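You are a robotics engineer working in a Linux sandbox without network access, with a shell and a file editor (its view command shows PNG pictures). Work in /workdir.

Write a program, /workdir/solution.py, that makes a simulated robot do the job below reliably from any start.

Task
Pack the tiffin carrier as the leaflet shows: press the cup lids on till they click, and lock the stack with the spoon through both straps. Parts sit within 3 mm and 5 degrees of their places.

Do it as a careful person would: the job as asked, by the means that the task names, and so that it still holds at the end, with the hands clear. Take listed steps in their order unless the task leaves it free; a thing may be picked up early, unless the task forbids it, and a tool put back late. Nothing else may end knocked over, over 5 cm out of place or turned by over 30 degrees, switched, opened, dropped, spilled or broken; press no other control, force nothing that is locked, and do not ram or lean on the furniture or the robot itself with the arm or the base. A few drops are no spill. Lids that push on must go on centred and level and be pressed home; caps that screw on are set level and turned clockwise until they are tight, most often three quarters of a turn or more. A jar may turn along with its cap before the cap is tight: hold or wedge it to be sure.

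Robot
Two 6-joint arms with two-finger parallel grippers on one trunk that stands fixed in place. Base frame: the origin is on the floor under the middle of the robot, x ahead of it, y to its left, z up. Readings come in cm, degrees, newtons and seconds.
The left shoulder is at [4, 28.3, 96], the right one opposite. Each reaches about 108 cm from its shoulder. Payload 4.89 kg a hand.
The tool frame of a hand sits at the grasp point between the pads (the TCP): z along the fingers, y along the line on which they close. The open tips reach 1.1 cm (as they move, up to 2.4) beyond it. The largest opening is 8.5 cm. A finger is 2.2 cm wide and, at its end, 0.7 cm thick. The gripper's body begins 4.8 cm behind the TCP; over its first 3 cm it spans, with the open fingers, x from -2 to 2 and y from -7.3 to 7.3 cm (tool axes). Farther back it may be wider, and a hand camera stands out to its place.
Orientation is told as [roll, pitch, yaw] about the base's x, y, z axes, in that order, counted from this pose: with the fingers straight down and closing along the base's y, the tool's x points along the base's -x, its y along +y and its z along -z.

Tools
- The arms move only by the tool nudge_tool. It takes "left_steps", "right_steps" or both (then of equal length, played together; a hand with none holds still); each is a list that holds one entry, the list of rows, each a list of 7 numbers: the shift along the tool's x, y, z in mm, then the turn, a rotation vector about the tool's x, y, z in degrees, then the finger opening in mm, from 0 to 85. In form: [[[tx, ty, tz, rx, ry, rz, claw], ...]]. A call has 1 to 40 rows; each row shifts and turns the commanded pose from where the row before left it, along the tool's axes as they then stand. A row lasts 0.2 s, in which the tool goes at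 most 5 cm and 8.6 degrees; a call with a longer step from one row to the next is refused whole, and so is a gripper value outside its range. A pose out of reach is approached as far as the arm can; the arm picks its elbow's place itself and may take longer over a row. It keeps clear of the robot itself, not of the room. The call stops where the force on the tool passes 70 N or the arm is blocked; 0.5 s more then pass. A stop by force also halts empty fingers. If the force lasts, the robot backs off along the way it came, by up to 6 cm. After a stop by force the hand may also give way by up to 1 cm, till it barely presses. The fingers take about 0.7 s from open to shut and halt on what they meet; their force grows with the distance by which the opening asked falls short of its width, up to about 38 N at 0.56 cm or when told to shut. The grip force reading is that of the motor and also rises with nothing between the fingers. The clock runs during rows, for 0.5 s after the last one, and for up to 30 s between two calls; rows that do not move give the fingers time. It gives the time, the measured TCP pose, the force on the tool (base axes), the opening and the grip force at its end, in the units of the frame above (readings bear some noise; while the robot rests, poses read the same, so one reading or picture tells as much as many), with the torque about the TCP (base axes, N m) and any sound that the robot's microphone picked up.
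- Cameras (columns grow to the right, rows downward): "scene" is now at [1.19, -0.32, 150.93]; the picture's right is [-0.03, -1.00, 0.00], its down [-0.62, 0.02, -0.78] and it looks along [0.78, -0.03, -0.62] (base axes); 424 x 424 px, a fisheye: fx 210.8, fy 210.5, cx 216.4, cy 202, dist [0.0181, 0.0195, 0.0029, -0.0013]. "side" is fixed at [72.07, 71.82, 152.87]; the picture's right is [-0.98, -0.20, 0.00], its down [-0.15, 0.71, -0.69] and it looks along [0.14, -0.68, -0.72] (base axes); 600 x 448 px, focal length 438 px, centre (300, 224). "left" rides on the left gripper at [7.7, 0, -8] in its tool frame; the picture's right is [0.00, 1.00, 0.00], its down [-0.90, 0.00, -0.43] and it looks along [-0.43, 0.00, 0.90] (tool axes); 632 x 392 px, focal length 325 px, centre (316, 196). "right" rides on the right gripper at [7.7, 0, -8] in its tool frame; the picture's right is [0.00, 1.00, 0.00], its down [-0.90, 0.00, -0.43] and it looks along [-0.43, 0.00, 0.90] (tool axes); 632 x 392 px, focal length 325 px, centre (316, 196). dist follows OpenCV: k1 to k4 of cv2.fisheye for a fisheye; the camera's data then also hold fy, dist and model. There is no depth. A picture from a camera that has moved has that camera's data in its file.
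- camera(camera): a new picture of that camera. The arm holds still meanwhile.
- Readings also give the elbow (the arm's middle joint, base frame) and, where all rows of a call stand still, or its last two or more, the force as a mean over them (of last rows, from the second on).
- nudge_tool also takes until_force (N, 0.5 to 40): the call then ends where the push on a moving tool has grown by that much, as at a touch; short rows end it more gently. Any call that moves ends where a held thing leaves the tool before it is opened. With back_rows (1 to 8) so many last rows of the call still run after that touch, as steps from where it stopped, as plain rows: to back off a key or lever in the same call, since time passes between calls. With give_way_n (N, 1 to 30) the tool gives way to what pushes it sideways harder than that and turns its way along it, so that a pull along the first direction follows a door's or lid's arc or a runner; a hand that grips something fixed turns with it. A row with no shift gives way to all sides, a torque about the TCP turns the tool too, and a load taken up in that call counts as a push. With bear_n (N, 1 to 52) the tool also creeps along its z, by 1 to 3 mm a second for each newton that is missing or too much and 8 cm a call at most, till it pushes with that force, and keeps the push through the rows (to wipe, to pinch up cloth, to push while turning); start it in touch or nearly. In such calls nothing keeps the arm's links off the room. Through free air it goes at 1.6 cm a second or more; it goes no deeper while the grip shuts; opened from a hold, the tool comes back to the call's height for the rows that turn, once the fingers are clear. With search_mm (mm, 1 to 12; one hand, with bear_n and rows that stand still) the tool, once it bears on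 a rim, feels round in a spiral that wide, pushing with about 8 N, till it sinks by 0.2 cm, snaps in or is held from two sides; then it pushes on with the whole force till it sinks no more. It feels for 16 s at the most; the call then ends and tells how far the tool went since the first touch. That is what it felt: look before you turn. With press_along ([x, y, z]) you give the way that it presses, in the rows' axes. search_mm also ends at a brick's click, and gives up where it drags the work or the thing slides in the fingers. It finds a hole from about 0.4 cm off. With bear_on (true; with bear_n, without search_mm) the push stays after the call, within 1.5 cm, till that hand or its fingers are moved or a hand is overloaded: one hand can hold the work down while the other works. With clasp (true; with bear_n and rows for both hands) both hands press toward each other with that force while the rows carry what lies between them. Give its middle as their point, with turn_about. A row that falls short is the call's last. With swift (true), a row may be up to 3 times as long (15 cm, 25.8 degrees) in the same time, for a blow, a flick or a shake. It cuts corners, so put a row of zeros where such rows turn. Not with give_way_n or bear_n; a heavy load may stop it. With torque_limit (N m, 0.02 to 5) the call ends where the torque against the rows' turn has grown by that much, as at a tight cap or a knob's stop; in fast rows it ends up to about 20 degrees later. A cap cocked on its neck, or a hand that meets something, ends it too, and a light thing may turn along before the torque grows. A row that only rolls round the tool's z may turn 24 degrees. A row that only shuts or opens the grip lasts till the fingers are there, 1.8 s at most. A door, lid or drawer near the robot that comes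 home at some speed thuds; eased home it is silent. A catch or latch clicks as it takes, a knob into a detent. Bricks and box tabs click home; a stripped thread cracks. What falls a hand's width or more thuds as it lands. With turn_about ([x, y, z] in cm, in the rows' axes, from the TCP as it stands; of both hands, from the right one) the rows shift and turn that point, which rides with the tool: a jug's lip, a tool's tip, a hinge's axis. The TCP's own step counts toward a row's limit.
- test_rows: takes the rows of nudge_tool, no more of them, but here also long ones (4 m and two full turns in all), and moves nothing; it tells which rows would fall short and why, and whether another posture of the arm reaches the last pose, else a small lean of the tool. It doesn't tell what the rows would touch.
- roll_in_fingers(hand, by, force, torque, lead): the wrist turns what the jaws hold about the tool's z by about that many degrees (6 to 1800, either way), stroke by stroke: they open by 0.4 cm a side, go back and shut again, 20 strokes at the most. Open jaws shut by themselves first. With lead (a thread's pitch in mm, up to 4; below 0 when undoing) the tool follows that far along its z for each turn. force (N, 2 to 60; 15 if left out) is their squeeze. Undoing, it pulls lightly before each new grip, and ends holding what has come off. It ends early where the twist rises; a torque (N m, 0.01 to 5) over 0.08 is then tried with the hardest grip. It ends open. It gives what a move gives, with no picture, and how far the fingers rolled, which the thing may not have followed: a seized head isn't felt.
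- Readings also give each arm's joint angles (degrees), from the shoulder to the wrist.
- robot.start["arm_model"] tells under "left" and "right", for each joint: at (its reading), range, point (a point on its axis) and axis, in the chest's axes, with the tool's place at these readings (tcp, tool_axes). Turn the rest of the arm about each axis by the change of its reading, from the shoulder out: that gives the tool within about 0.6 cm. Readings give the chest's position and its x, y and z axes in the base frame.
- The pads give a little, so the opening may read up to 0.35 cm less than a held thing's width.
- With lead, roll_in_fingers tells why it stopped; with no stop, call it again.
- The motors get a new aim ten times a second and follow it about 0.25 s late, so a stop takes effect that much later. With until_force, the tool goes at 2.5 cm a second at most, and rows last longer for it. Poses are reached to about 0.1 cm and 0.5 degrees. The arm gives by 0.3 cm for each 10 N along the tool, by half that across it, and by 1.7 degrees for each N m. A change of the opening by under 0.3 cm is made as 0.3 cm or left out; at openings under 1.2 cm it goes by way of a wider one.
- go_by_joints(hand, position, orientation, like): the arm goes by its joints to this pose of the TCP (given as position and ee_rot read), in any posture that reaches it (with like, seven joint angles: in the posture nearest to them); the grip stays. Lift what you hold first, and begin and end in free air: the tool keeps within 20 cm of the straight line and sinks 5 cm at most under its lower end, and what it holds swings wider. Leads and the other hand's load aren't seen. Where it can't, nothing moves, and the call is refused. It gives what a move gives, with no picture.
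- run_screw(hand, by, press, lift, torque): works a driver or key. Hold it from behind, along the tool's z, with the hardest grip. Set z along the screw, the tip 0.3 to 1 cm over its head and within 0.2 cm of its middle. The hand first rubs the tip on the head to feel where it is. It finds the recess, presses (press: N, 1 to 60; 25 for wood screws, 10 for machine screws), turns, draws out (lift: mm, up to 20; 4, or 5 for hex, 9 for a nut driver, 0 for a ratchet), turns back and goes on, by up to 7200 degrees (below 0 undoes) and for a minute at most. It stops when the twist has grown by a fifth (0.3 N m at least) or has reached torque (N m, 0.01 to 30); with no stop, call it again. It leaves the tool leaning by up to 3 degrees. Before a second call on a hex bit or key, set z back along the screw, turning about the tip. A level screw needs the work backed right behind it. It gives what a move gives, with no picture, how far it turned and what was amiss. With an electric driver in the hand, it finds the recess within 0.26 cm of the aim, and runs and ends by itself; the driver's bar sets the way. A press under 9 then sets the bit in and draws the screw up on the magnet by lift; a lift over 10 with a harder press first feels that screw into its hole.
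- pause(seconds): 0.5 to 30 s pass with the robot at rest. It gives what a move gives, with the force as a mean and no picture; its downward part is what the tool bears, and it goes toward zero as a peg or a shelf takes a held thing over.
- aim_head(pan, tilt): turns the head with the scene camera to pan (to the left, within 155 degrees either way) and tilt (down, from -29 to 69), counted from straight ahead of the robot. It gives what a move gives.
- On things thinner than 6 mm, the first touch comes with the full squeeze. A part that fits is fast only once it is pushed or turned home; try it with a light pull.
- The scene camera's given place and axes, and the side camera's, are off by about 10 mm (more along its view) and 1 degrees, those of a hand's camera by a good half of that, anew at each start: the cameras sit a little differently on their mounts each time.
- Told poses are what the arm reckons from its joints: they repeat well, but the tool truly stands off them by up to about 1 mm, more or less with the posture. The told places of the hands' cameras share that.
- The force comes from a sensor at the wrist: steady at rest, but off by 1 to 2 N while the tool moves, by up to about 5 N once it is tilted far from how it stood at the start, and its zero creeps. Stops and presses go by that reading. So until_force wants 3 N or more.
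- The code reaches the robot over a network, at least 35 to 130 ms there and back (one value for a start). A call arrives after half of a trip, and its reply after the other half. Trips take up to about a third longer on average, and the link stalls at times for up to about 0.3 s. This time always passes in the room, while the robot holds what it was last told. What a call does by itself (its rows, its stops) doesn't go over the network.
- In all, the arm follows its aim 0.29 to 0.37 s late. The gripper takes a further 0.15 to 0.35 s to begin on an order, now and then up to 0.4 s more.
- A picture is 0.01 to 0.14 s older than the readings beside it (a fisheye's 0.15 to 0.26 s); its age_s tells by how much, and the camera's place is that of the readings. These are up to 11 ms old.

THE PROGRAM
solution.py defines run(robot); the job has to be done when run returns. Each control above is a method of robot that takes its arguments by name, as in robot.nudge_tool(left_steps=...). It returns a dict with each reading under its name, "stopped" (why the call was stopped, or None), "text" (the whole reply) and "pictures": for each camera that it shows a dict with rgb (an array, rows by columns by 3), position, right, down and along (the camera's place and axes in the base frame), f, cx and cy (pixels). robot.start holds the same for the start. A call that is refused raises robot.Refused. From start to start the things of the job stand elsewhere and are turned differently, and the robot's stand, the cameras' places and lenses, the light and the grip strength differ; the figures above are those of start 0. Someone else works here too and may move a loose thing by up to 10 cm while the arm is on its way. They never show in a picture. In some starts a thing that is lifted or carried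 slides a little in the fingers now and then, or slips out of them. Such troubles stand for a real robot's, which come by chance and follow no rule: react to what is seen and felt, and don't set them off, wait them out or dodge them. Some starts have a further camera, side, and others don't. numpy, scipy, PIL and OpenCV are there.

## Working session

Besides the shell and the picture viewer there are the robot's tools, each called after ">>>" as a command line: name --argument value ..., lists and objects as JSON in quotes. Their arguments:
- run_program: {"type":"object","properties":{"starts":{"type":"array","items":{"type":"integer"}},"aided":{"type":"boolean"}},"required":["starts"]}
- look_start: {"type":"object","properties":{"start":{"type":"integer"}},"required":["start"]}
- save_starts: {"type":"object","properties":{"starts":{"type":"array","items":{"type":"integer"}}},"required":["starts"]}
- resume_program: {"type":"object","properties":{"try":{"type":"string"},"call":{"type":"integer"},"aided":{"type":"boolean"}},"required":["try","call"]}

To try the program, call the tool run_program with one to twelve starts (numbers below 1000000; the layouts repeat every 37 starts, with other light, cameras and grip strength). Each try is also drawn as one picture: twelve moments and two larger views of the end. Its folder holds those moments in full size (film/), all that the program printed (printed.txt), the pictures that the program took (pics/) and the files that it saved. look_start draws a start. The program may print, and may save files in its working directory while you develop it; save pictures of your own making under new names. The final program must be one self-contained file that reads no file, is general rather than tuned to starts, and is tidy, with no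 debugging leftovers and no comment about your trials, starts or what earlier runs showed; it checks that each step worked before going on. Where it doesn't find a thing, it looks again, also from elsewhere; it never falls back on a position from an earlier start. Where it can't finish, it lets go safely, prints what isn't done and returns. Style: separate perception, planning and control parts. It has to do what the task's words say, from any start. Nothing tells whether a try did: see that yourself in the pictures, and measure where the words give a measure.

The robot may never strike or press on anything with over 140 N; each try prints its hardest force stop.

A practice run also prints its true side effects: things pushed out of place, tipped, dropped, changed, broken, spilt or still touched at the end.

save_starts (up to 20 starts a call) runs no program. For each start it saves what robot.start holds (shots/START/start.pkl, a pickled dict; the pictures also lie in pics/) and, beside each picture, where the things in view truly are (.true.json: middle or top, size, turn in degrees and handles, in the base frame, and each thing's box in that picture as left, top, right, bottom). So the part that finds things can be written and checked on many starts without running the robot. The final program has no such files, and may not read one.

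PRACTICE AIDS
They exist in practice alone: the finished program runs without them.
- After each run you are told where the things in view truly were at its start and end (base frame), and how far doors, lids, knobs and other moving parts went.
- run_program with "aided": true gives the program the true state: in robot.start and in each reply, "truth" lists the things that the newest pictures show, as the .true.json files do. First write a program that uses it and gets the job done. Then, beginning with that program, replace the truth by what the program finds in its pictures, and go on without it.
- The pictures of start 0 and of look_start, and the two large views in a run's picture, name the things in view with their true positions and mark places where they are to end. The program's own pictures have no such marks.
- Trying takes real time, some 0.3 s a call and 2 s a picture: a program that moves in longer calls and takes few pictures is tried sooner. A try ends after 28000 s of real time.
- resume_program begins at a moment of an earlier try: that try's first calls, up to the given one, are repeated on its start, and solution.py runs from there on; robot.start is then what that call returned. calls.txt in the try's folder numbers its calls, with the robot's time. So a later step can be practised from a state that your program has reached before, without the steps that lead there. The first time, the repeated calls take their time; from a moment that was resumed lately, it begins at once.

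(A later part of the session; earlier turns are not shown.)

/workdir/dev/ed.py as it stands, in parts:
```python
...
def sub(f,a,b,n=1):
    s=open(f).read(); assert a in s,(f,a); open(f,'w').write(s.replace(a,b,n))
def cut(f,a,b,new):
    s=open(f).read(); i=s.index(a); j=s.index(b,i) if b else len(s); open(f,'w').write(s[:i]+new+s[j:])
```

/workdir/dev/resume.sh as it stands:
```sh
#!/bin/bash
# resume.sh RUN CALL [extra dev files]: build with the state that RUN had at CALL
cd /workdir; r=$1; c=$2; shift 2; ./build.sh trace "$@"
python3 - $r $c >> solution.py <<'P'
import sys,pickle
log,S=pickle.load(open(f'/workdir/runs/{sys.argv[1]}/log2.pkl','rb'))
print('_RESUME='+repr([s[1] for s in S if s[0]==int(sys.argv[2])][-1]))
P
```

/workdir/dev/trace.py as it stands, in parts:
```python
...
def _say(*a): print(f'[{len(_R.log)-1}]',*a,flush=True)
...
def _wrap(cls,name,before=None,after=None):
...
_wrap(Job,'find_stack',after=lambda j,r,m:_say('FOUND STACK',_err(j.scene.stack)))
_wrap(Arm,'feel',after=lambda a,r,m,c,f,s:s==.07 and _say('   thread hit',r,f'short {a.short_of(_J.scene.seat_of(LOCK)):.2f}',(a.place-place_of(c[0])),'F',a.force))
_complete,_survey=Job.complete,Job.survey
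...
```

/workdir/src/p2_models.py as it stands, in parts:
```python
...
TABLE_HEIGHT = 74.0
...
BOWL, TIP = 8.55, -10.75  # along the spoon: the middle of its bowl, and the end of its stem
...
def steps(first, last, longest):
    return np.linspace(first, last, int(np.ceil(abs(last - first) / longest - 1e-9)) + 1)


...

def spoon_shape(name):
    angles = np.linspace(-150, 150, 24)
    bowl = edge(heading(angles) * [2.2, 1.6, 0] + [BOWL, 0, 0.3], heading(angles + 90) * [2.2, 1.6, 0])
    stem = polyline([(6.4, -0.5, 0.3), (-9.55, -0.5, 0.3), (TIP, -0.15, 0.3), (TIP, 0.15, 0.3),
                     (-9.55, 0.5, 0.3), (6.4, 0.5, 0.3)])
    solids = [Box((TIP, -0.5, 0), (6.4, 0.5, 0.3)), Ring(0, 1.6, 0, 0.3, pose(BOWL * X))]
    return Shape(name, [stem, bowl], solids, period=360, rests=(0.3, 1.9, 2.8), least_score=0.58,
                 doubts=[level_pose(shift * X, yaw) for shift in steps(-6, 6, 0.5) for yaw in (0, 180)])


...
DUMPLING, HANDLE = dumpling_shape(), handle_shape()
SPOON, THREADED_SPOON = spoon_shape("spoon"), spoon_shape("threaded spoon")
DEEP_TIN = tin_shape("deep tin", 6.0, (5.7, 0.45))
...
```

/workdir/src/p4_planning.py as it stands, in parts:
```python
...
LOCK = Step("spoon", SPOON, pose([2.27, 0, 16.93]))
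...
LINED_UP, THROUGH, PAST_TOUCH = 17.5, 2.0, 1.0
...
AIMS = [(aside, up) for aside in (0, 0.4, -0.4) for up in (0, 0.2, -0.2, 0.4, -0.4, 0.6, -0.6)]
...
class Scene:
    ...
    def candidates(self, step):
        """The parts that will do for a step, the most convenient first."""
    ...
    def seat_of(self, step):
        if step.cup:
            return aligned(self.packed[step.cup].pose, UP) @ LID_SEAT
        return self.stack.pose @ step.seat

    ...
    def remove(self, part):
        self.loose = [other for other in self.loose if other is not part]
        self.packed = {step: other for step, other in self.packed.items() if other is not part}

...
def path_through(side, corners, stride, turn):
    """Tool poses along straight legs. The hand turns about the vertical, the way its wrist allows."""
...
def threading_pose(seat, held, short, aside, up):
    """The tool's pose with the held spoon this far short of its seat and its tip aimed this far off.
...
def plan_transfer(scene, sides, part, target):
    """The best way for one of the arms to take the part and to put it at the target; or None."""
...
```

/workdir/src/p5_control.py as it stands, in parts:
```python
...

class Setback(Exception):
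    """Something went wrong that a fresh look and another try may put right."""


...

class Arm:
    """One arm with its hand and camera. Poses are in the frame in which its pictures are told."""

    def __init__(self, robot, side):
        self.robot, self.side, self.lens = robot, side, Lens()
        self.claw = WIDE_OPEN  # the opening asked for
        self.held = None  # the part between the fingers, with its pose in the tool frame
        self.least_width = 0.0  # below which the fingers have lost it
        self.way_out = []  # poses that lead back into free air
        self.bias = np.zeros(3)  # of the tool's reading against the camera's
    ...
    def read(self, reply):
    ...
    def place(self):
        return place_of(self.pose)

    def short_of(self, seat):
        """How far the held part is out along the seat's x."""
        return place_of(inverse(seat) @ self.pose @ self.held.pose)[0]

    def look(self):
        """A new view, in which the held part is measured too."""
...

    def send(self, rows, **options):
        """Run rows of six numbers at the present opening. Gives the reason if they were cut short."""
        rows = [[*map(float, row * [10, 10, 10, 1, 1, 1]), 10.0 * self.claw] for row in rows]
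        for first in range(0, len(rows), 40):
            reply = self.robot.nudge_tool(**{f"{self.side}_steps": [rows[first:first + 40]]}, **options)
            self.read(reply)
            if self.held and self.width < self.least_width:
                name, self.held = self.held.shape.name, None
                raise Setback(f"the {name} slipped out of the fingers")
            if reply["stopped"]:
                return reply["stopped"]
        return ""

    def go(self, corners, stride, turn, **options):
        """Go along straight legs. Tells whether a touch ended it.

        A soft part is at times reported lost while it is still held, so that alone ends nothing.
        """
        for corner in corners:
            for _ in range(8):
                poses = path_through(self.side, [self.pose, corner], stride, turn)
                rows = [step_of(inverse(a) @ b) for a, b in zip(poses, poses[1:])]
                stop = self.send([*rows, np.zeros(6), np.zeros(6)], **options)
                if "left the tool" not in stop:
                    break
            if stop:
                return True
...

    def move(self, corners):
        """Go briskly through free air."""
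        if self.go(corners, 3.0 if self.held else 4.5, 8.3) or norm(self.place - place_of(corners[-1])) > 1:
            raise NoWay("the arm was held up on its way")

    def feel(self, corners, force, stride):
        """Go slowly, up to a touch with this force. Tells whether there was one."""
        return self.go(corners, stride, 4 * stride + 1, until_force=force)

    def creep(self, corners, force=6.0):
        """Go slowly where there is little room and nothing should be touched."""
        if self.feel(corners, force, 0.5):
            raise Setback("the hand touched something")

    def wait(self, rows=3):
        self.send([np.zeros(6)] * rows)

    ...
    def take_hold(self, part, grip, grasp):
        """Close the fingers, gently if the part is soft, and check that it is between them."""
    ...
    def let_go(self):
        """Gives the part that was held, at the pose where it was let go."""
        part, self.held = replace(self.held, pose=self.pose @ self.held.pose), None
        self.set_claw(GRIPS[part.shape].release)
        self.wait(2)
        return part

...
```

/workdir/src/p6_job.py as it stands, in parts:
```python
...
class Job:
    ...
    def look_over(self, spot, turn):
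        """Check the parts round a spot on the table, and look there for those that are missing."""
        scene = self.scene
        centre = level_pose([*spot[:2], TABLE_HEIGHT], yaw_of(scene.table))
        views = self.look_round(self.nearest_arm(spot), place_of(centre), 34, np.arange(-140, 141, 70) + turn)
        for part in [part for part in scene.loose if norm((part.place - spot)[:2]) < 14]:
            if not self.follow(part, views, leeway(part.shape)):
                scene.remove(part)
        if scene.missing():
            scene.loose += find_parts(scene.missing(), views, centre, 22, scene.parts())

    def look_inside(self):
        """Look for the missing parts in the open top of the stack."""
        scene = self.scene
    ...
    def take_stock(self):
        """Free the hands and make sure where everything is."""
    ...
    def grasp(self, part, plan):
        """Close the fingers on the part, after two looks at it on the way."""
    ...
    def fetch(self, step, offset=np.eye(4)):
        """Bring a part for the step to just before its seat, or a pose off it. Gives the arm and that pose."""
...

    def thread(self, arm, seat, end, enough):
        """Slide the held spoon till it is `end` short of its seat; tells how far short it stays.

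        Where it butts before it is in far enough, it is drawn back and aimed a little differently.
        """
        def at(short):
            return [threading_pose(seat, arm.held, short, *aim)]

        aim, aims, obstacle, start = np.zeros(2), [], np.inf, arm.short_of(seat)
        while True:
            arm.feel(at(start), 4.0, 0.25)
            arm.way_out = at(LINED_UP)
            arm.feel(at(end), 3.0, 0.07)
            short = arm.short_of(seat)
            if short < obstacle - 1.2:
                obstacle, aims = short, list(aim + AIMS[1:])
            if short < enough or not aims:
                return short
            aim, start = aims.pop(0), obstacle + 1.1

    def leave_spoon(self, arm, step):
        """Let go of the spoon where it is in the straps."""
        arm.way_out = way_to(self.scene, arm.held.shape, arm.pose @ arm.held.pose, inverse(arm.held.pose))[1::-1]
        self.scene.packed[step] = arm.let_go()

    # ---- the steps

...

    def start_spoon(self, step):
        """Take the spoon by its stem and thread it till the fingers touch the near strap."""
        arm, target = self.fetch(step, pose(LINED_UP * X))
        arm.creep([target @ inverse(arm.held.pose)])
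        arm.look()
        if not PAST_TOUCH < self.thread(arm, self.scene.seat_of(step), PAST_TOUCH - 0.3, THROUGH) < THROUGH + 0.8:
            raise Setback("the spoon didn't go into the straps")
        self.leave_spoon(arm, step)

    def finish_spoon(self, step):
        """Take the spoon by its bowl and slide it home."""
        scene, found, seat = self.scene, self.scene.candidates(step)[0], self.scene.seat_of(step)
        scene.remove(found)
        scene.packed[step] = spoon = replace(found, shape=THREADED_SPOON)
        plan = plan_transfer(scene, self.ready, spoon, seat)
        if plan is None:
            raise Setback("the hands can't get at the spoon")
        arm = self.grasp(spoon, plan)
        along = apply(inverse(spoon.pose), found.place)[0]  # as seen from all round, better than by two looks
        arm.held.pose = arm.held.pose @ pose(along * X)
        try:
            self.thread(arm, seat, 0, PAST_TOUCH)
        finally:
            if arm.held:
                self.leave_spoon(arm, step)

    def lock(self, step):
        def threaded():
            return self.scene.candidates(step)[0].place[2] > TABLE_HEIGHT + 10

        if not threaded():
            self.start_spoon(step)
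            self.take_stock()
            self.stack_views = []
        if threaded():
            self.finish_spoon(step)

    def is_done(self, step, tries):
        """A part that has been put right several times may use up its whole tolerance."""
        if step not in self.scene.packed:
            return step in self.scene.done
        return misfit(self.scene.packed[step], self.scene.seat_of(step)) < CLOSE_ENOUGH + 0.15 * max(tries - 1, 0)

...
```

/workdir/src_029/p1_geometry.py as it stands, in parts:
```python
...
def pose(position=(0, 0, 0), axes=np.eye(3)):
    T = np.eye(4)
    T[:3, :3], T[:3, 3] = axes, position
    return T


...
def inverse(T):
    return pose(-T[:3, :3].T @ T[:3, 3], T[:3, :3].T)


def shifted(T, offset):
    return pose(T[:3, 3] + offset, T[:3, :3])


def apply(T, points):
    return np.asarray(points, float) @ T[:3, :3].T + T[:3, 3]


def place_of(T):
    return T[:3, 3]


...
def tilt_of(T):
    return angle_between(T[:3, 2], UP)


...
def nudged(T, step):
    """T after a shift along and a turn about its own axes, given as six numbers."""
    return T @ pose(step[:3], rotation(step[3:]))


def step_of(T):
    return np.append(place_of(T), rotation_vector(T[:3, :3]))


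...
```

```bash
cd /workdir; cat > /tmp/e.py <<'E'
exec(open('/workdir/dev/ed.py').read())
sub(p5,'''class Arm:
''','''def rows_through(poses):
    """Steps in mm and degrees from pose to pose. The robot works in tenths, so each makes up for the last."""
    rows, reached, units = [], poses[0], np.array([10, 10, 10, 1, 1, 1])
    for goal in poses[1:]:
        rows.append(np.round(units * step_of(inverse(reached) @ goal), 1))
        reached = nudged(reached, rows[-1] / units)
    return rows


class Arm:
''')
cut(p5,'    def send(self','    def move(self','''    def send(self, rows, **options):
        """Run rows of six numbers at the present opening. Gives the reason if they were cut short."""
        rows = [[*map(float, row), 10.0 * self.claw] for row in rows]
        reply = self.robot.nudge_tool(**{f"{self.side}_steps": [rows]}, **options)
        self.read(reply)
        if self.held and self.width < self.least_width:
            name, self.held = self.held.shape.name, None
            raise Setback(f"the {name} slipped out of the fingers")
        return reply["stopped"] or ""

    def go(self, corners, stride, turn, **options):
        """Go along straight legs. Tells whether a touch ended it.

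        A soft part is at times reported lost while it is still held, so that alone ends nothing.
        """
        for corner in corners:
            for _ in range(10):
                rows = rows_through(path_through(self.side, [self.pose, corner], stride, turn))
                stop = self.send([*rows, STILL, STILL][:MOST_ROWS], **options)
                if (stop or len(rows) <= MOST_ROWS) and "left the tool" not in stop:
                    break
            if stop:
                return True
        return False

''')
sub(p5,'self.send([np.zeros(6)] * rows)','self.send([STILL] * rows)')
sub(p5,'''class Setback(''','''MOST_ROWS, STILL = 40, np.zeros(6)


class Setback(''')
cut(p6,'    def thread(self','    def leave_spoon','''    def thread(self, arm, seat, start, end, enough):
        """Slide the held spoon from `start` to `end` short of its seat; tells how far short it stays.

        Where it butts before it is in far enough, it is drawn back and aimed a little differently.
        """
        def at(short):
            return [threading_pose(seat, arm.held, short, *aim)]

        aim, aims, obstacle = np.zeros(2), [], np.inf
        while True:
            arm.feel(at(start), 4.0, 0.25)
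            arm.way_out, free = at(LINED_UP), arm.force
            for short in steps(start, end, 2.6)[1:]:
                if arm.feel(at(short), 3.0, 0.07) or (arm.force - free) @ seat[:3, 0] > 2.5:
                    break
            short = arm.short_of(seat)
            if short < obstacle - 1.2:
                obstacle, aims = short, list(aim + AIMS[1:])
            if short < enough or not aims:
                return short
            aim, start = aims.pop(0), obstacle + 1.1

''')
sub(p6,'''        self.scene.packed[step] = arm.let_go()

    # ---- the steps''','''        self.scene.packed[step] = replace(arm.let_go(), shape=THREADED_SPOON)

    # ---- the steps''')
cut(p6,'    def start_spoon','    def is_done','''    def start_spoon(self, step):
        """Take the spoon by its stem and thread it till the fingers touch the near strap."""
        arm, target = self.fetch(step, pose(LINED_UP * X))
        arm.creep([target @ inverse(arm.held.pose)])
        arm.look()
        seat = self.scene.seat_of(step)
        if not PAST_TOUCH < self.thread(arm, seat, LINED_UP, PAST_TOUCH - 0.3, THROUGH) < THROUGH + 0.8:
            jammed = arm.feel(arm.way_out, 3.5, 0.15) and arm.short_of(seat) < LINED_UP / 2
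            if not jammed:
                raise Setback("the spoon didn't go into the straps")
        self.leave_spoon(arm, step)

    def finish_spoon(self, step):
        """Take the spoon by its bowl and slide it home. If it sags, its tip has missed the far strap."""
        found, seat = self.scene.packed[step], self.scene.seat_of(step)
        before = found.pose
        plan = plan_transfer(self.scene, self.ready, found, seat)
        if plan is None:
            raise Setback("the hands can't get at the spoon")
        arm = self.grasp(found, plan)
        along = apply(inverse(found.pose), place_of(before))[0]  # seen from all round, better than by two looks
        arm.held.pose = arm.held.pose @ pose(along * X)
        try:
            if tilt_of(before) > 4 and arm.short_of(seat) < THROUGH + 1.5:
                back = THROUGH + 1.5 - arm.short_of(seat)
                arm.feel([shifted(arm.pose, back * before[:3, 0])], 3.5, 0.15)
            self.thread(arm, seat, arm.short_of(seat), 0, PAST_TOUCH)
        finally:
            if arm.held:
                self.leave_spoon(arm, step)

    def lock(self, step):
        if step not in self.scene.packed:
            self.start_spoon(step)
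            self.take_stock()
            self.stack_views = []
        if step in self.scene.packed:
            self.finish_spoon(step)

''')
E
python3 /tmp/e.py; cat dev/ed.py; sed -n 200,444p src/p3_perception.py
```

```text
p1='/workdir/src/p1_geometry.py';p2='/workdir/src/p2_models.py'; p3='/workdir/src/p3_perception.py'; p4='/workdir/src/p4_planning.py'; p5='/workdir/src/p5_control.py'; p6='/workdir/src/p6_job.py'; tr='/workdir/dev/trace.py'
def sub(f,a,b,n=1):
    s=open(f).read(); assert a in s,(f,a); open(f,'w').write(s.replace(a,b,n))
def cut(f,a,b,new):
    s=open(f).read(); i=s.index(a); j=s.index(b,i) if b else len(s); open(f,'w').write(s[:i]+new+s[j:])
    brightness = np.mean([np.log(view.rgb.sum(2) + 10) for view in views], axis=0)
    samples, brighter = (array[::3] for array in pad_edges(views[0].width))
    sides = [apply(inverse(MOUNT), samples[:, :3] + sign * brighter) for sign in (1, -1)]
    shifts = grid(*[steps(-2.0, 2.0, 0.08)] * 2, steps(-4.0, 4.0, 0.1)).reshape(-1, 3)
    contrast = []
    for some in np.array_split(shifts, 16):
        light, dark = (sample(brightness, views[0].pixels(side - some[:, None])) for side in sides)
        contrast.append((np.clip(light - dark, -0.4, 0.4) * (np.minimum(light, dark) > 0)).mean(1))
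    views[0].lens.correction = pose(shifts[np.concatenate(contrast).argmax()])
    calibrate(views, [], slack=0.12)


def calibrate(views, parts, slack=0.5):
    """Adjust the lens of the views till they agree on the pads and on the parts."""
    lens = views[0].lens
    stiffness = np.diag(np.repeat([1.0, 0.7 if parts else 0.01], 3) ** -2)
    for spread in np.geomspace(slack, 0.06, 9):
        parts = [fit(part, views, leeway(part.shape), slack=spread) for part in parts]
        normal, pull = stiffness.copy(), stiffness @ step_of(lens.correction)
        for view in views:
            match = pad_matches(view, min(spread, 0.1))
            J = match.jacobian(view.camera)
            weighted = J.T * match.quality / (2 * len(views))
            normal += weighted @ J
            pull += weighted @ match.offsets
        for part in parts:
            joint, joint_pull = np.diag([*np.zeros(6), *leeway(part.shape) ** -2]), np.zeros(12)
            for view in views:
                chosen = visible_samples(part, view)
                if chosen.sum() >= 8:
                    match = match_edges(view, moved(part.pose, part.shape.edges[chosen]), spread)
                    J = np.hstack([match.jacobian(view.camera), match.jacobian(part.pose)])
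                    joint += J.T * match.weights @ J
                    joint_pull += J.T * match.weights @ match.offsets
            coupling = joint[:6, 6:] @ np.linalg.inv(joint[6:, 6:])
            normal += joint[:6, :6] - coupling @ joint[6:, :6]
            pull += joint_pull[:6] - coupling @ joint_pull[6:]
        lens.correction = nudged(lens.correction, -np.linalg.solve(normal, pull))
        for view in views:
            view.mask_fingers()


class EdgeVolume:
    """The edges of several views, traced back into a block of space over the table."""

    CELL = 0.3

    def __init__(self, views, centre, half_size, height):
        self.count = int(half_size / self.CELL)
        self.origin = centre @ pose([-self.count * self.CELL, -self.count * self.CELL, 0])
        side, levels = 2 * self.count + 1, int(height / self.CELL) + 2
        total = np.zeros((levels, side, side, 7), np.float32)
        for view in views:
            forms = self.edge_forms(view, 0.25 * view.focal / norm(place_of(view.camera) - place_of(centre)))
            to_camera = inverse(view.camera) @ self.origin
            pinhole = np.array([[view.focal, 0, view.centre[0]], [0, view.focal, view.centre[1]], [0, 0, 1]])
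            for level in range(levels):
                cells = np.column_stack([to_camera[:3, 1] * self.CELL, to_camera[:3, 0] * self.CELL,
                                         apply(to_camera, level * self.CELL * UP)])
                total[level] += cv2.warpPerspective(forms, pinhole @ cells, (side, side),
                                                    flags=cv2.INTER_NEAREST | cv2.WARP_INVERSE_MAP)
        forms = total[..., :6] / np.maximum(total[..., 6:], min(3, len(views)))
        self.forms = np.ascontiguousarray(np.moveaxis(forms, -1, 1))

    def edge_forms(self, view, blur):
        """For each pixel, a quadratic form that is high for a direction along the edge seen there."""
        xx, xy, yy = np.moveaxis(view.gradient, -1, 0)
        energy, angle = np.hypot(xx - yy, 2 * xy), np.arctan2(2 * xy, xx - yy) / 2
        size = 100 * np.sqrt(np.minimum(energy, 9e4))
        thin = cv2.Canny(np.int16(size * np.cos(angle)), np.int16(size * np.sin(angle)), 40, 40, L2gradient=True)
        v, u = np.nonzero(thin * view.free)
        rays = np.column_stack([(np.column_stack([u, v]) - view.centre) / view.focal, np.ones(len(u))])
        across = unit(np.cross(rays, heading(np.degrees(angle[v, u]) + 90)))
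        along = unit(np.cross(across, rays))
        axes = view.camera[:3, :3].T @ self.origin[:3, :3]
        strength = 2.5 * blur * energy[v, u] / (energy[v, u] + 1)
        forms = np.zeros((*thin.shape, 7), np.float32)
        forms[v, u, :6] = strength[:, None] * (self.products(along @ axes) - self.products(across @ axes))
        forms = cv2.GaussianBlur(forms, (0, 0), blur)
        forms[..., 6] = view.free
        return forms

    @staticmethod
    def products(v):
        return v[:, [0, 1, 2, 0, 0, 1]] * v[:, [0, 1, 2, 1, 2, 2]] * [1, 1, 1, 2 ** 0.5, 2 ** 0.5, 2 ** 0.5]

    def sweep(self, shape, stance):
        """How well the shape's top edges match at each cell, if it stands like this over the cell."""
        samples, eye = moved(stance, shape.edges), 1000 * UP
        points = edge_points(samples, eye)
        cells = np.round(points / self.CELL).astype(int)
        usable = ~Part(shape, stance).hides(eye, points) & (abs(samples[:, 5]) < 0.8)
        chosen = np.nonzero(usable & (cells[:, 2] >= 0) & (cells[:, 2] < len(self.forms)))[0]
        chosen = chosen[::len(chosen) // 40 + 1]
        side = 2 * self.count + 1
        score = np.zeros((side, side), np.float32)
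        for (i, j, level), factors in zip(cells[chosen], self.products(samples[chosen, 3:6])):
            target = score[max(0, -i):side - max(0, i), max(0, -j):side - max(0, j)]
            for form, factor in zip(self.forms[level], np.float32(factors / len(chosen))):
                if abs(factor) > 0.003:
                    target += factor * form[max(0, i):side + min(0, i), max(0, j):side + min(0, j)]
        return score

    def guesses(self, shape, stances, count, known):
        """The most likely poses of the shape, each at a different spot and none on a known part."""
        scores = np.array([self.sweep(shape, stance) for stance in stances])
        best, found = scores.max(0), []
        for part in known:
            plan = apply(inverse(self.origin) @ part.pose, part.shape.surface)[:, 1::-1] / self.CELL
            cv2.fillConvexPoly(best, cv2.convexHull(np.int32(plan)), -1.0)
        for _ in range(count):
            i, j = np.unravel_index(best.argmax(), best.shape)
            cv2.circle(best, (int(j), int(i)), int(1.2 / self.CELL), -1.0, -1)
            stance = stances[scores[:, i, j].argmax()]
            found.append(self.origin @ shifted(stance, self.CELL * np.array([i, j, 0])))
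        return found


def stances_of(shape):
    """The ways in which the shape may lie level, and those in which it may hang over an edge."""
    yaws = np.arange(0, shape.period, 50 / shape.radius) if shape.period else [0]
    level = [level_pose(height * UP, yaw) for height in shape.rests for yaw in yaws]
    leaning = []
    for lean, way, yaw in itertools.product(shape.leans, range(0, 360, 45), yaws):
        T = turned(heading(way), lean) @ turned(UP, yaw)
        leaning.append(shifted(T, -apply(T, shape.surface)[:, 2].min() * UP))
    return level, leaning


def overlap(a, b):
    """The share of the smaller part's plan that the other part covers."""
    plans = [set(map(tuple, np.round(part.surface[:, :2]))) for part in (a, b)]
    return len(plans[0] & plans[1]) / min(map(len, plans))


def patch_colour(part, views):
    """The colour of the part's top, or None if no view shows it."""
    points = apply(part.pose, part.shape.patch[:, :3])
    colours = np.vstack([sample(view.rgb, view.project(points)[None])[0][view.shows(points, [part])]
                         for view in views])
    return np.median(colours, axis=0) + 4 if len(colours) else None


def looks_right(part, views):
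    """Food must be coloured and steel must be grey."""
    if part.shape.patch is None:
        return True
    colour = patch_colour(part, views)
    if colour is None:
        return False
    saturation = np.log(colour.max() / colour.min())
    return saturation > 0.5 if part.shape.food else saturation < 0.5


def refined(shape, guess, views, known):
    """The part that a rough guess leads to."""
    def support(T):
        return sum(match_edges(view, moved(T, shape.edges), 0.3).quality.sum() for view in views)

    part = Part(shape, guess)
    if shape.doubts:
        part = fit(part, views, leeway(shape, tilt=0.01), known, slack=0.5)
        part.pose = max((part.pose @ doubt for doubt in shape.doubts), key=support)
    return fit(part, views, leeway(shape), known, slack=0.5)


def find_parts(wanted, views, centre, half_size, known=(), tolerance=0.5, height=9):
    """Look for the wanted shapes within half_size of centre, a pose on the table top.

    The plain cases are taken first; what is missing then is sought in the space that is left.
    """
    volume = EdgeVolume(views, centre, half_size, height)
    found, missing = [], list(wanted)
    for thorough in (False, True):
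        candidates = []
        for shape in dict.fromkeys(missing):
            count = missing.count(shape) + (7 if thorough else 3)
            least = shape.least_score if thorough else max(shape.least_score, 0.55)
            for stances in filter(None, stances_of(shape)[:1 + thorough]):
                for guess in volume.guesses(shape, stances, count, [*known, *found]):
                    part = refined(shape, guess, views, [*known, *found])
                    hovering = min(abs(part.surface[:, 2].min() - place_of(centre)[2] - np.array([0, *shape.rests])))
                    upright = tilt_of(part.pose) < max(shape.leans, default=0) + 20
                    if part.score > least and hovering < tolerance and upright and looks_right(part, views):
                        candidates.append(part)
        for part in sorted(candidates, key=lambda part: (part.shape is DUMPLING, -part.score)):
            if part.shape in missing and all(overlap(part, other) < 0.3 for other in [*known, *found]):
                found.append(part)
                missing.remove(part.shape)
    for cup in (part for part in found if part.shape is CUP):
        red, green, _ = patch_colour(cup, views)
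        cup.redness = np.log(red / green)
    return found


def colours_at(picture, points):
    """What any camera's picture shows at these points, and whether they are in the picture."""
    axes = np.array([picture[key] for key in ("right", "down", "along")]).T
    local = (points - picture["position"]) @ axes
    if "dist" in picture:
        radius = norm(local[..., :2]) + 1e-9
        angle = np.arctan2(radius, local[..., 2])
        scale = angle * np.polyval([*picture["dist"][::-1], 1], angle ** 2) / radius
    else:
        scale = 1 / np.maximum(local[..., 2], 1e-3)
    focal = np.array([picture["f"], picture.get("fy", picture["f"])])
    pixels = focal * scale[..., None] * local[..., :2] + [picture["cx"] - 0.5, picture["cy"] - 0.5]
    inside = (pixels >= 0) & (pixels < np.array(picture["rgb"].shape[1::-1]) - 1)
    return sample(np.float32(picture["rgb"]), pixels), inside.all(-1) & (local[..., 2] > 0)


def warmth_at(pictures, points):
    """From -1 for blue to 1 for the colour of wood."""
    total, count = 0.0, 0.0
    for picture in pictures:
        rgb, seen = colours_at(picture, points)
        total += seen * np.clip(2 * np.log((rgb[..., 0] + 8) / (rgb[..., 2] + 8)), -1, 1)
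        count += seen
    return np.float32(total / np.maximum(count, 1))


def best_match(pictures, poses, span, pattern):
    """The score and the pose, within span of one of the poses, at which a warmth pattern fits best."""
    spans = [np.arange(-span - size // 2, span + size // 2 + 1) for size in pattern.shape]
    cells, results = grid(*spans, [0])[:, :, 0], []
    for T in poses:
        scores = cv2.matchTemplate(warmth_at(pictures, apply(T, cells)), np.float32(pattern), cv2.TM_CCORR)
        i, j = np.unravel_index(scores.argmax(), scores.shape)
        results.append((scores.max() / abs(pattern).sum(), T @ pose([i - span, j - span, 0])))
    return max(results, key=lambda result: result[0])


def find_boards(pictures):
    """The two wooden boards, right one first, as parts with a score."""
    x, y = np.moveaxis(abs(grid(np.arange(-19, 20), np.arange(-54, 55))), -1, 0)
    pair = np.where(np.maximum(x, abs(y - BOARD_SPACING / 2)) <= BOARD_SIZE / 2, 1.0, -1.0)
    single = np.where(np.maximum(x, y) <= BOARD_SIZE / 2, 0.6, -1.0)[:, 35:-35]
    ahead = pose([80, 0, TABLE_HEIGHT + BOARD_THICKNESS])
    _, middle = best_match(pictures, [turned(UP, yaw) @ ahead for yaw in range(-90, 91, 3)], 45, pair)
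    boards = []
    for shape, offset in zip(BOARDS, (-BOARD_SPACING / 2, BOARD_SPACING / 2)):
        poses = [middle @ level_pose(offset * Y, yaw) for yaw in range(-12, 13)]
        score, top = best_match(pictures, poses, 7, single)
        boards.append(Part(shape, shifted(top, -BOARD_THICKNESS * UP), score))
    return boards
```

```bash
cd /workdir; cat > /tmp/e.py <<'E'
exec(open('/workdir/dev/ed.py').read())
cut(p6,'    def finish_spoon','    def is_done','''    def finish_spoon(self, step):
        """Take the spoon by its bowl and slide it home. If it sags, its tip has missed the far strap."""
        scene, found, seat = self.scene, self.scene.candidates(step)[0], self.scene.seat_of(step)
        scene.remove(found)
        scene.packed[step] = spoon = replace(found, shape=THREADED_SPOON)
        plan = plan_transfer(scene, self.ready, spoon, seat)
        if plan is None:
            raise Setback("the hands can't get at the spoon")
        arm = self.grasp(spoon, plan)
        along = apply(inverse(spoon.pose), found.place)[0]  # as seen from all round, better than by two looks
        arm.held.pose = arm.held.pose @ pose(along * X)
        try:
            back = THROUGH + 1.5 - arm.short_of(seat)
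            if tilt_of(found.pose) > 4 and back > 0:
                arm.feel([shifted(arm.pose, back * found.pose[:3, 0])], 3.5, 0.15)
            self.thread(arm, seat, arm.short_of(seat), 0, PAST_TOUCH)
        finally:
            scene.packed[step] = spoon
            if arm.held:
                self.leave_spoon(arm, step)

    def lock(self, step):
        def threaded():
            return self.scene.candidates(step)[0].place[2] > TABLE_HEIGHT + 10

        if not threaded():
            self.start_spoon(step)
            self.take_stock()
            self.stack_views = []
        if threaded():
            self.finish_spoon(step)

''')
sub(p6,'''                    scene.remove(part)
                    raise Setback(f"the {part.shape.name} isn't where it was")
        scene.remove(part)
        self.origin = part.pose
        arm.take_hold(part, grip, plan.grasp)
''','''                    if part in scene.loose:
                        scene.remove(part)
                    raise Setback(f"the {part.shape.name} isn't where it was")
        self.origin = part.pose
        arm.take_hold(part, grip, plan.grasp)
        scene.remove(part)
''')
sub(p2,'def spoon_shape(name):','def spoon_shape(name, least_score):')
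sub(p2,'rests=(0.3, 1.9, 2.8), least_score=0.58,','rests=(0.3, 1.9, 2.8), least_score=least_score,')
sub(p2,'spoon_shape("spoon"), spoon_shape("threaded spoon")','spoon_shape("spoon", 0.58), spoon_shape("threaded spoon", 0.45)')
sub(tr,"_wrap(Arm,'feel',after=lambda a,r,m,c,f,s:s==.07 and _say('   thread hit',r,f'short {a.short_of(_J.scene.seat_of(LOCK)):.2f}',(a.place-place_of(c[0])),'F',a.force))",
"_wrap(Arm,'feel',after=lambda a,r,m,c,f,s:s==.07 and _say('   thread hit',r,f'short {a.short_of(_J.scene.seat_of(LOCK)):.2f}',(a.place-place_of(c[0])),'tip',apply(inverse(_J.scene.seat_of(LOCK))@a.pose@a.held.pose,TIP*X)[1:],'F',a.force))")
E
python3 /tmp/e.py; dev/resume.sh 022_start6 590
```

```text
(no output)
```

>>> resume_program --try "022_start6" --call 590 --aided true

```text
start 6: the program ran to its end; ended at 1529 s after 75 calls; force stops 0; side effects: none; picture: runs/036_start6/film.png
truly, at the start (base frame, cm): tiffin frame middle [75.9, -6.5, 83.2], turned -54.0 degrees; deep tiffin tin middle [69.5, 13.8, 78.6], turned 151.0 degrees; tiffin cover middle [65.5, 41.8, 76.6], turned -159.0 degrees; flatbread tin middle [83.3, 42.0, 77.4], turned -164.0 degrees; relish cup middle [64.9, -21.5, 77.1], turned 91.0 degrees; tiffin divider middle [83.9, -41.1, 77.4], turned 1.0 degrees; fried dumpling middle [79.8, -20.8, 77.4], turned 91.0 degrees; relish cup middle [65.0, -29.3, 77.1], turned 91.0 degrees; deep tiffin tin middle [85.6, 11.8, 78.3], turned -179.0 degrees; fried dumpling middle [79.9, -27.6, 77.4], turned 131.0 degrees; tiffin handle middle [86.5, -26.2, 79.1], turned -89.0 degrees; relish cup middle [70.7, -38.1, 77.1], turned 33.0 degrees; fried dumpling middle [80.0, -34.4, 77.4], turned 171.0 degrees; locking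 spoon middle [92.3, -29.6, 76.7], turned -89.0 degrees; relish cup lid middle [72.6, -21.4, 76.7], turned 91.0 degrees; relish cup lid middle [72.7, -29.2, 76.7], turned 91.0 degrees
truly, at the end (base frame, cm): tiffin frame middle [69.1, -4.4, 83.2], turned -91.0 degrees; deep tiffin tin middle [69.1, -4.4, 77.4], turned 98.0 degrees; tiffin cover middle [69.0, -4.3, 89.5], turned 148.0 degrees; flatbread tin middle [69.1, -4.3, 87.2], turned 153.0 degrees; deep tiffin tin middle [69.1, -4.3, 82.9], turned 78.0 degrees; tiffin handle middle [69.1, -4.3, 93.3], turned -91.0 degrees; locking spoon middle [69.0, -6.6, 90.9], turned -90.0 degrees
The carrier is packed and locked.
```

```bash
cd /workdir; cut -c1-150 runs/036_start6/out.txt | head -60
```

```text
[7]    stack 3 stack s0.52 tilt 0.0/0 err [-0.06  0.1   0.01] yaw 0.5
[7]   stock
[7] PICK spoon [ 92.36 -29.48  76.74] right slant 23 merit 0.66 t=7 sim=1341
[12]    follow 2 True spoon s0.65 tilt 0.0/0 err [ 0.04  0.05 -0.  ] yaw -0.3 raw s0.67 z 76.69 t 0.1
[19]    held spoon s0.59 tilt 0.4/0 err [ 0.08  0.49 -0.6 ] yaw 0.6 moved [-0.18  0.01  0.66 -0.14  0.02 -0.04]
[21]    held spoon s0.59 tilt 0.2/0 err [ 0.09  0.47 -0.56] yaw 0.2 moved [ 0.   -0.02 -0.    0.   -0.    0.42]
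[23]    thread hit False short 15.12 [-0.08 -0.03  0.04] tip [-0.15  0.28] F [ 0.43  0.24 -1.62]
[24]    thread hit True short 14.58 [ 0.04 -1.88  0.07] tip [-0.05  0.24] F [-0.2  0.3 -2. ]
[26]    thread hit True short 14.53 [ 0.06 -1.34 -0.04] tip [0.03 0.26] F [ 0.7 -0.5 -1.5]
[28]    thread hit True short 14.56 [-0.02 -1.39  0.03] tip [0.08 0.1 ] F [ 0.7 -0.4 -1.7]
[30]    thread hit True short 14.47 [-0.   -1.3   0.04] tip [-0.06  0.62] F [ 0.5 -0.1 -1.5]
[32]    thread hit False short 13.22 [ 0.01 -0.05  0.03] tip [ 0.01 -0.17] F [ 0.92 -0.19 -1.57]
[33]    thread hit False short 10.71 [ 0.01 -0.02  0.02] tip [ 0.02 -0.24] F [ 0.63  0.18 -1.26]
[34]    thread hit False short 8.15 [ 0.    0.04 -0.05] tip [ 0.04 -0.31] F [ 0.53 -0.78 -2.07]
[35]    thread hit False short 5.70 [ 0.   -0.01 -0.  ] tip [ 0.02 -0.25] F [ 0.19 -1.41 -3.79]
[36]    thread hit False short 3.25 [-0.04 -0.05 -0.02] tip [-0.15 -0.27] F [ 0.2  -1.43 -4.23]
[37]    thread hit False short 0.71 [0.06 0.01 0.19] tip [ 0.06 -0.17] F [-0.16 -2.72 -3.03]
[49]    stack 3 stack s0.53 tilt 0.0/0 err [0.02 0.12 0.02] yaw 0.3
[49]   SEAT spoon s0.58 off [ 2.66 -0.02  0.69] tilt 16.8 yaw 0.2 misfit 8.85 true [ 2.63 -0.01  0.82] 17
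[49]   stock
[49] PICK threaded spoon [69.04 -9.21 91.62] right slant 26 merit 1.38 t=123 sim=1470
[54]    follow 2 True threaded spoon s0.62 tilt 16.9/17 err [ 0.03  0.35 -0.13] yaw 0.7 raw s0.62 z 91.57 t 16.9
[60]    thread hit False short 1.74 [-0.01 -0.03  0.02] tip [0.03 0.21] F [ 0.22  0.34 -1.85]
[61]    thread hit False short 0.03 [-0.   -0.03 -0.04] tip [0.04 0.15] F [ 0.04 -0.01 -2.06]
[72]    stack 3 stack s0.54 tilt 0.0/0 err [0.02 0.13 0.05] yaw 0.5
[72]   SEAT spoon s0.66 off [-0.06 -0.05  0.06] tilt 0.4 yaw 0.3 misfit 0.26 true [-0.07 -0.06  0.12] 0
[72]   stock
The carrier is packed and locked.
[75] END t=161 cpu=2 sim=1529
```

```bash
cd /workdir; cat dev/show.py; cat dev/data2.py; python3 dev/show.py 036_start6 12 19 21 54; sed -n 1,165p src/p3_perception.py
```

```text
# show.py RUN i j k ... : hand views with the true parts drawn on them
exec(open('/workdir/dev/data2.py').read())
run='/workdir/runs/'+sys.argv[1]; log,S,idx,view=load2(run)
raw='raw' in sys.argv; ims=[]
for a in sys.argv[2:]:
    if a=='raw': continue
    v=view(min(idx,key=lambda i:abs(i-int(a)))); im=draw(v,[] if raw else v.truth)
    cv2.putText(im,str(v.index),(5,20),0,.6,(0,255,255),2); ims.append(im)
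while len(ims)%2: ims.append(0*ims[0])
cv2.imwrite('/workdir/pics/m1.png',np.vstack([np.hstack(ims[i:i+2]) for i in range(0,len(ims),2)]))
exec(open('/workdir/dev/data.py').read())
def load2(run):
    """views of a traced run, with the lenses as they were calibrated"""
    log,S=pickle.load(open(run+'/log2.pkl','rb')); lens={k:Lens() for k in ARM_BASE}
    for k in lens: lens[k].correction=S[-1][2][k][0]
    files=sorted(f for f in glob.glob(run+'/pics/*.png') if not f.split('/')[-1].startswith('000'))
    files.sort(key=lambda f:int(f.split('/')[-1].split('_')[0])); idx=[i for i,(n,kw,r) in enumerate(log) if n=='camera']; F=dict(zip(idx,files[-len(idx):]))
    def view(i):
        n,kw,r=log[i]; k=kw['camera']; last=next(q for _,_,q in log[i::-1] if 'right_position' in q)
        p=dict(r['pictures'][k]); p['rgb']=cv2.imread(F[i])[:,:,::-1]; assert k in F[i]
        v=View(p,lens[k],last[k+'_gripper_width']); v.index=i; v.side=k; v.file=F[i]; v.truth=[true_part(t) for t in r.get('truth') or [] if t['name'] in SH]; return v
    return log,S,idx,view
SHAPES={v.name:v for v in list(globals().values()) if isinstance(v,Shape)}
ST={s.name:s for s in STEPS}
def scene_at(S,call):
    d=[s[1] for s in S if s[0]<=call][-1]; P=lambda t:Part(SHAPES[t[0]],np.array(t[1]),t[2],t[3])
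    sc=Scene([Part(b,np.array(T)) for b,T in zip(BOARDS,d['boards'])]); sc.loose=[P(t) for t in d['loose']]; sc.frame_missing=False
    sc.done=[ST[n] for n in d['done']]; sc.packed={ST[n]:P(t) for n,t in d['packed'].items()}
    if d['stack']:
        sc.stack=Part(FRAME,np.array(d['stack']))
        for s in sc.done[1:]:
            if s.shape.radius>6: sc.stack.shape=joined('stack',sc.stack.shape,s.shape,s.seat,period=180,rests=[0],doubts=FRAME.doubts,least_score=FRAME.least_score)
    return sc


# ======================================================================================
# Perception
# ======================================================================================

class Lens:
    """How a hand's camera truly sits on its mount, as against how it is told to sit."""

    def __init__(self):
        self.correction = np.eye(4)


class View:
    """A picture of a hand's camera, with its edges."""

    def __init__(self, picture, lens, width):
        axes = np.array([picture[key] for key in ("right", "down", "along")]).T
        self.told = pose(picture["position"], Rotation.from_matrix(axes).as_matrix())
        self.tool = self.told @ inverse(MOUNT)
        self.lens, self.width = lens, width
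        self.held = None  # the part between the fingers, which hides what is behind it
        self.rgb = np.float32(picture["rgb"])
        self.focal = picture["f"]
        self.centre = np.array([picture["cx"], picture["cy"]]) - 0.5
        self.gradient = gradient_tensor(self.rgb)
        self.mask_fingers()

    @property
    def camera(self):
        return self.told @ self.lens.correction

    def pixels(self, local):
        return self.centre + self.focal * local[..., :2] / np.maximum(local[..., 2:], 0.5)

    def project(self, points):
        return self.pixels(apply(inverse(self.camera), points))

    def mask_fingers(self):
        free = np.ones(self.rgb.shape[:2], np.uint8)
        for (low, high), sign in itertools.product(finger_boxes(self.width), (-1, 1)):
            corners = np.maximum(grid(*zip(low, high)).reshape(-1, 3), [-9, self.width / 2, -9]) * [1, sign, 1]
            hull = cv2.convexHull(np.int32(self.project(apply(self.tool, corners))))
            cv2.fillConvexPoly(free, hull, 0)
        self.free = cv2.erode(free, np.ones((7, 7), np.uint8), borderValue=0)

    def shows(self, points, blockers=()):
        """Which of the points are in the picture, with nothing in front of them."""
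        local = apply(inverse(self.camera), points)
        seen = (local[:, 2] > 2) & (sample(self.free, self.pixels(local)[None], cv2.INTER_NEAREST)[0] > 0)
        eye = place_of(self.camera)
        sight = unit(points.mean(0) - eye)
        spread = norm(points - points.mean(0)).max()
        for part in blockers:
            if norm(np.cross(part.middle - eye, sight)) < part.shape.size + spread:
                seen &= ~part.hides(eye, points)
        return seen


def sample(image, pixels, interpolation=cv2.INTER_LINEAR):
    return cv2.remap(image, np.float32(pixels), None, interpolation)


def gradient_tensor(rgb):
    """Squared colour gradient (xx, xy, yy), scaled so that 1 is a faint but real edge."""
    smooth = cv2.GaussianBlur(np.sqrt(rgb + 10), (0, 0), 0.8)
    gx, gy = (cv2.Scharr(smooth, cv2.CV_32F, *order) / 32 for order in ((1, 0), (0, 1)))
    tensor = np.stack([(gx * gx).sum(2), (gx * gy).sum(2), (gy * gy).sum(2)], -1)
    grain = np.median(tensor[::3, ::3, 0] + tensor[::3, ::3, 2])
    return tensor / np.float32(6 * grain + (0.008 * smooth.mean()) ** 2)


def edge_points(samples, eye):
    """Where the samples of an edge are when they are seen from the eye."""
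    points, directions, radii = samples[:, :3], samples[:, 3:6], samples[:, 6:]
    towards = eye - points
    towards = towards - directions * (towards * directions).sum(1, keepdims=True)
    sine = np.minimum(radii / (norm(towards)[:, None] + 1e-9), 0.99)
    towards = unit(towards)
    return points + radii * (sine * towards + np.sqrt(1 - sine ** 2) * np.cross(directions, towards))


@dataclass
class Matches:
    """Edge samples, each with the edge in the picture that lies nearest to it."""
    points: np.ndarray
    slopes: np.ndarray  # pixels across the edge for each cm that the point moves
    offsets: np.ndarray  # pixels to the picture's edge
    weights: np.ndarray
    quality: np.ndarray

    def jacobian(self, T):
        """How the offsets shrink with a shift along and a turn about the axes of T."""
        slopes = self.slopes @ T[:3, :3]
        return np.hstack([slopes, np.radians(np.cross(apply(inverse(T), self.points), slopes))])


def match_edges(view, samples, slack):
    """Search across each sample, about as far as slack (cm), for an edge that runs its way."""
    camera = view.camera
    points = edge_points(samples, place_of(camera))
    local = apply(inverse(camera), points)
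    scale = view.focal / np.maximum(local[:, 2], 2)
    normals = unit(np.cross(local, samples[:, 3:6] @ camera[:3, :3])[:, :2])
    spread = np.maximum(slack * scale, 1.0)[:, None]
    reach = int(min(2.5 * spread.max(), 45)) + 2
    across = np.arange(-reach, reach + 1.0)
    tensor = sample(view.gradient, view.pixels(local)[:, None] + across[:, None] * normals[:, None])
    nx, ny = normals[:, :1], normals[:, 1:]
    energy = nx * nx * tensor[..., 0] + 2 * nx * ny * tensor[..., 1] + ny * ny * tensor[..., 2]
    strength = np.sqrt(np.maximum(energy, 0))
    before, here, after = strength[:, :-2], strength[:, 1:-1], strength[:, 2:]
    parallel = np.clip(4 * (energy / (tensor[..., 0] + tensor[..., 2] + 1e-6))[:, 1:-1] - 2.8, 0, 1)
    evidence = (here >= before) * (here > after) * parallel * here ** 2 / (here ** 2 + 1)
    offsets = across[1:-1] + np.clip((after - before) / (4 * here - 2 * before - 2 * after + 1e-6), -1, 1)
    weights = evidence * np.exp(-0.5 * (offsets / spread) ** 2)
    offsets = (weights * offsets).sum(1) / (weights.sum(1) + 1e-9)
    quality = weights.max(1)
    depthwise = -(normals * local[:, :2]).sum(1) / np.maximum(local[:, 2], 2)
    slopes = scale[:, None] * np.column_stack([normals, depthwise]) @ camera[:3, :3].T
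    return Matches(points, slopes, offsets, quality / (4 * spread[:, 0] ** 2), quality)


def visible_samples(part, view, others=()):
    """Which samples of a part's edges the view shows."""
    samples = moved(part.pose, part.shape.edges)
    eye = place_of(view.camera)
    points = edge_points(samples, eye)
    end_on = norm(np.cross(unit(points - eye), samples[:, 3:6])) < 0.25
    return view.shows(points, [part, *others, *filter(None, [view.held])]) & ~end_on


def leeway(shape, across=2.0, height=2.0, tilt=20.0, yaw=20.0):
    """How far a fit may stray from its first guess, along and about the part's own axes."""
    return np.array([across, across, height, tilt, tilt, yaw if shape.period else 0.01])


def fit(part, views, freedom, others=(), slack=0.4, pivot=np.eye(4)):
    """The part at the pose near its present one that best suits the edges in the views.

    The freedom counts along and about the axes of pivot, a pose in the part's own frame.
    """
    part = replace(part)
    guess, stiffness = part.pose @ pivot, np.diag(np.asarray(freedom, float) ** -2)
    schedule = np.geomspace(slack, 0.06, 4 + int(2 * np.log2(slack / 0.06)))
    for round_, spread in enumerate(schedule):
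        if round_ in (0, len(schedule) // 2):
            seen = [(view, visible_samples(part, view, others)) for view in views]
            seen = [(view, chosen) for view, chosen in seen if chosen.sum() >= 8]
        samples, here = moved(part.pose, part.shape.edges), part.pose @ pivot
        matches = [match_edges(view, samples[chosen], spread) for view, chosen in seen]
        normal, pull = stiffness.copy(), stiffness @ step_of(inverse(here) @ guess)
        for match in matches:
            J = match.jacobian(here)
            weighted = J.T * match.weights * max(1.0, spread / 0.1) ** 2
            normal += weighted @ J
            pull += weighted @ match.offsets
        part.pose = nudged(here, np.linalg.solve(normal, pull)) @ inverse(pivot)
    count = sum(len(match.quality) for match in matches)
    part.score = sum(match.quality.sum() for match in matches) / (count + 10)
    return part


def distance_between(a, b):
    """The farthest that a point of one pose of a part is from the same point of another."""
```

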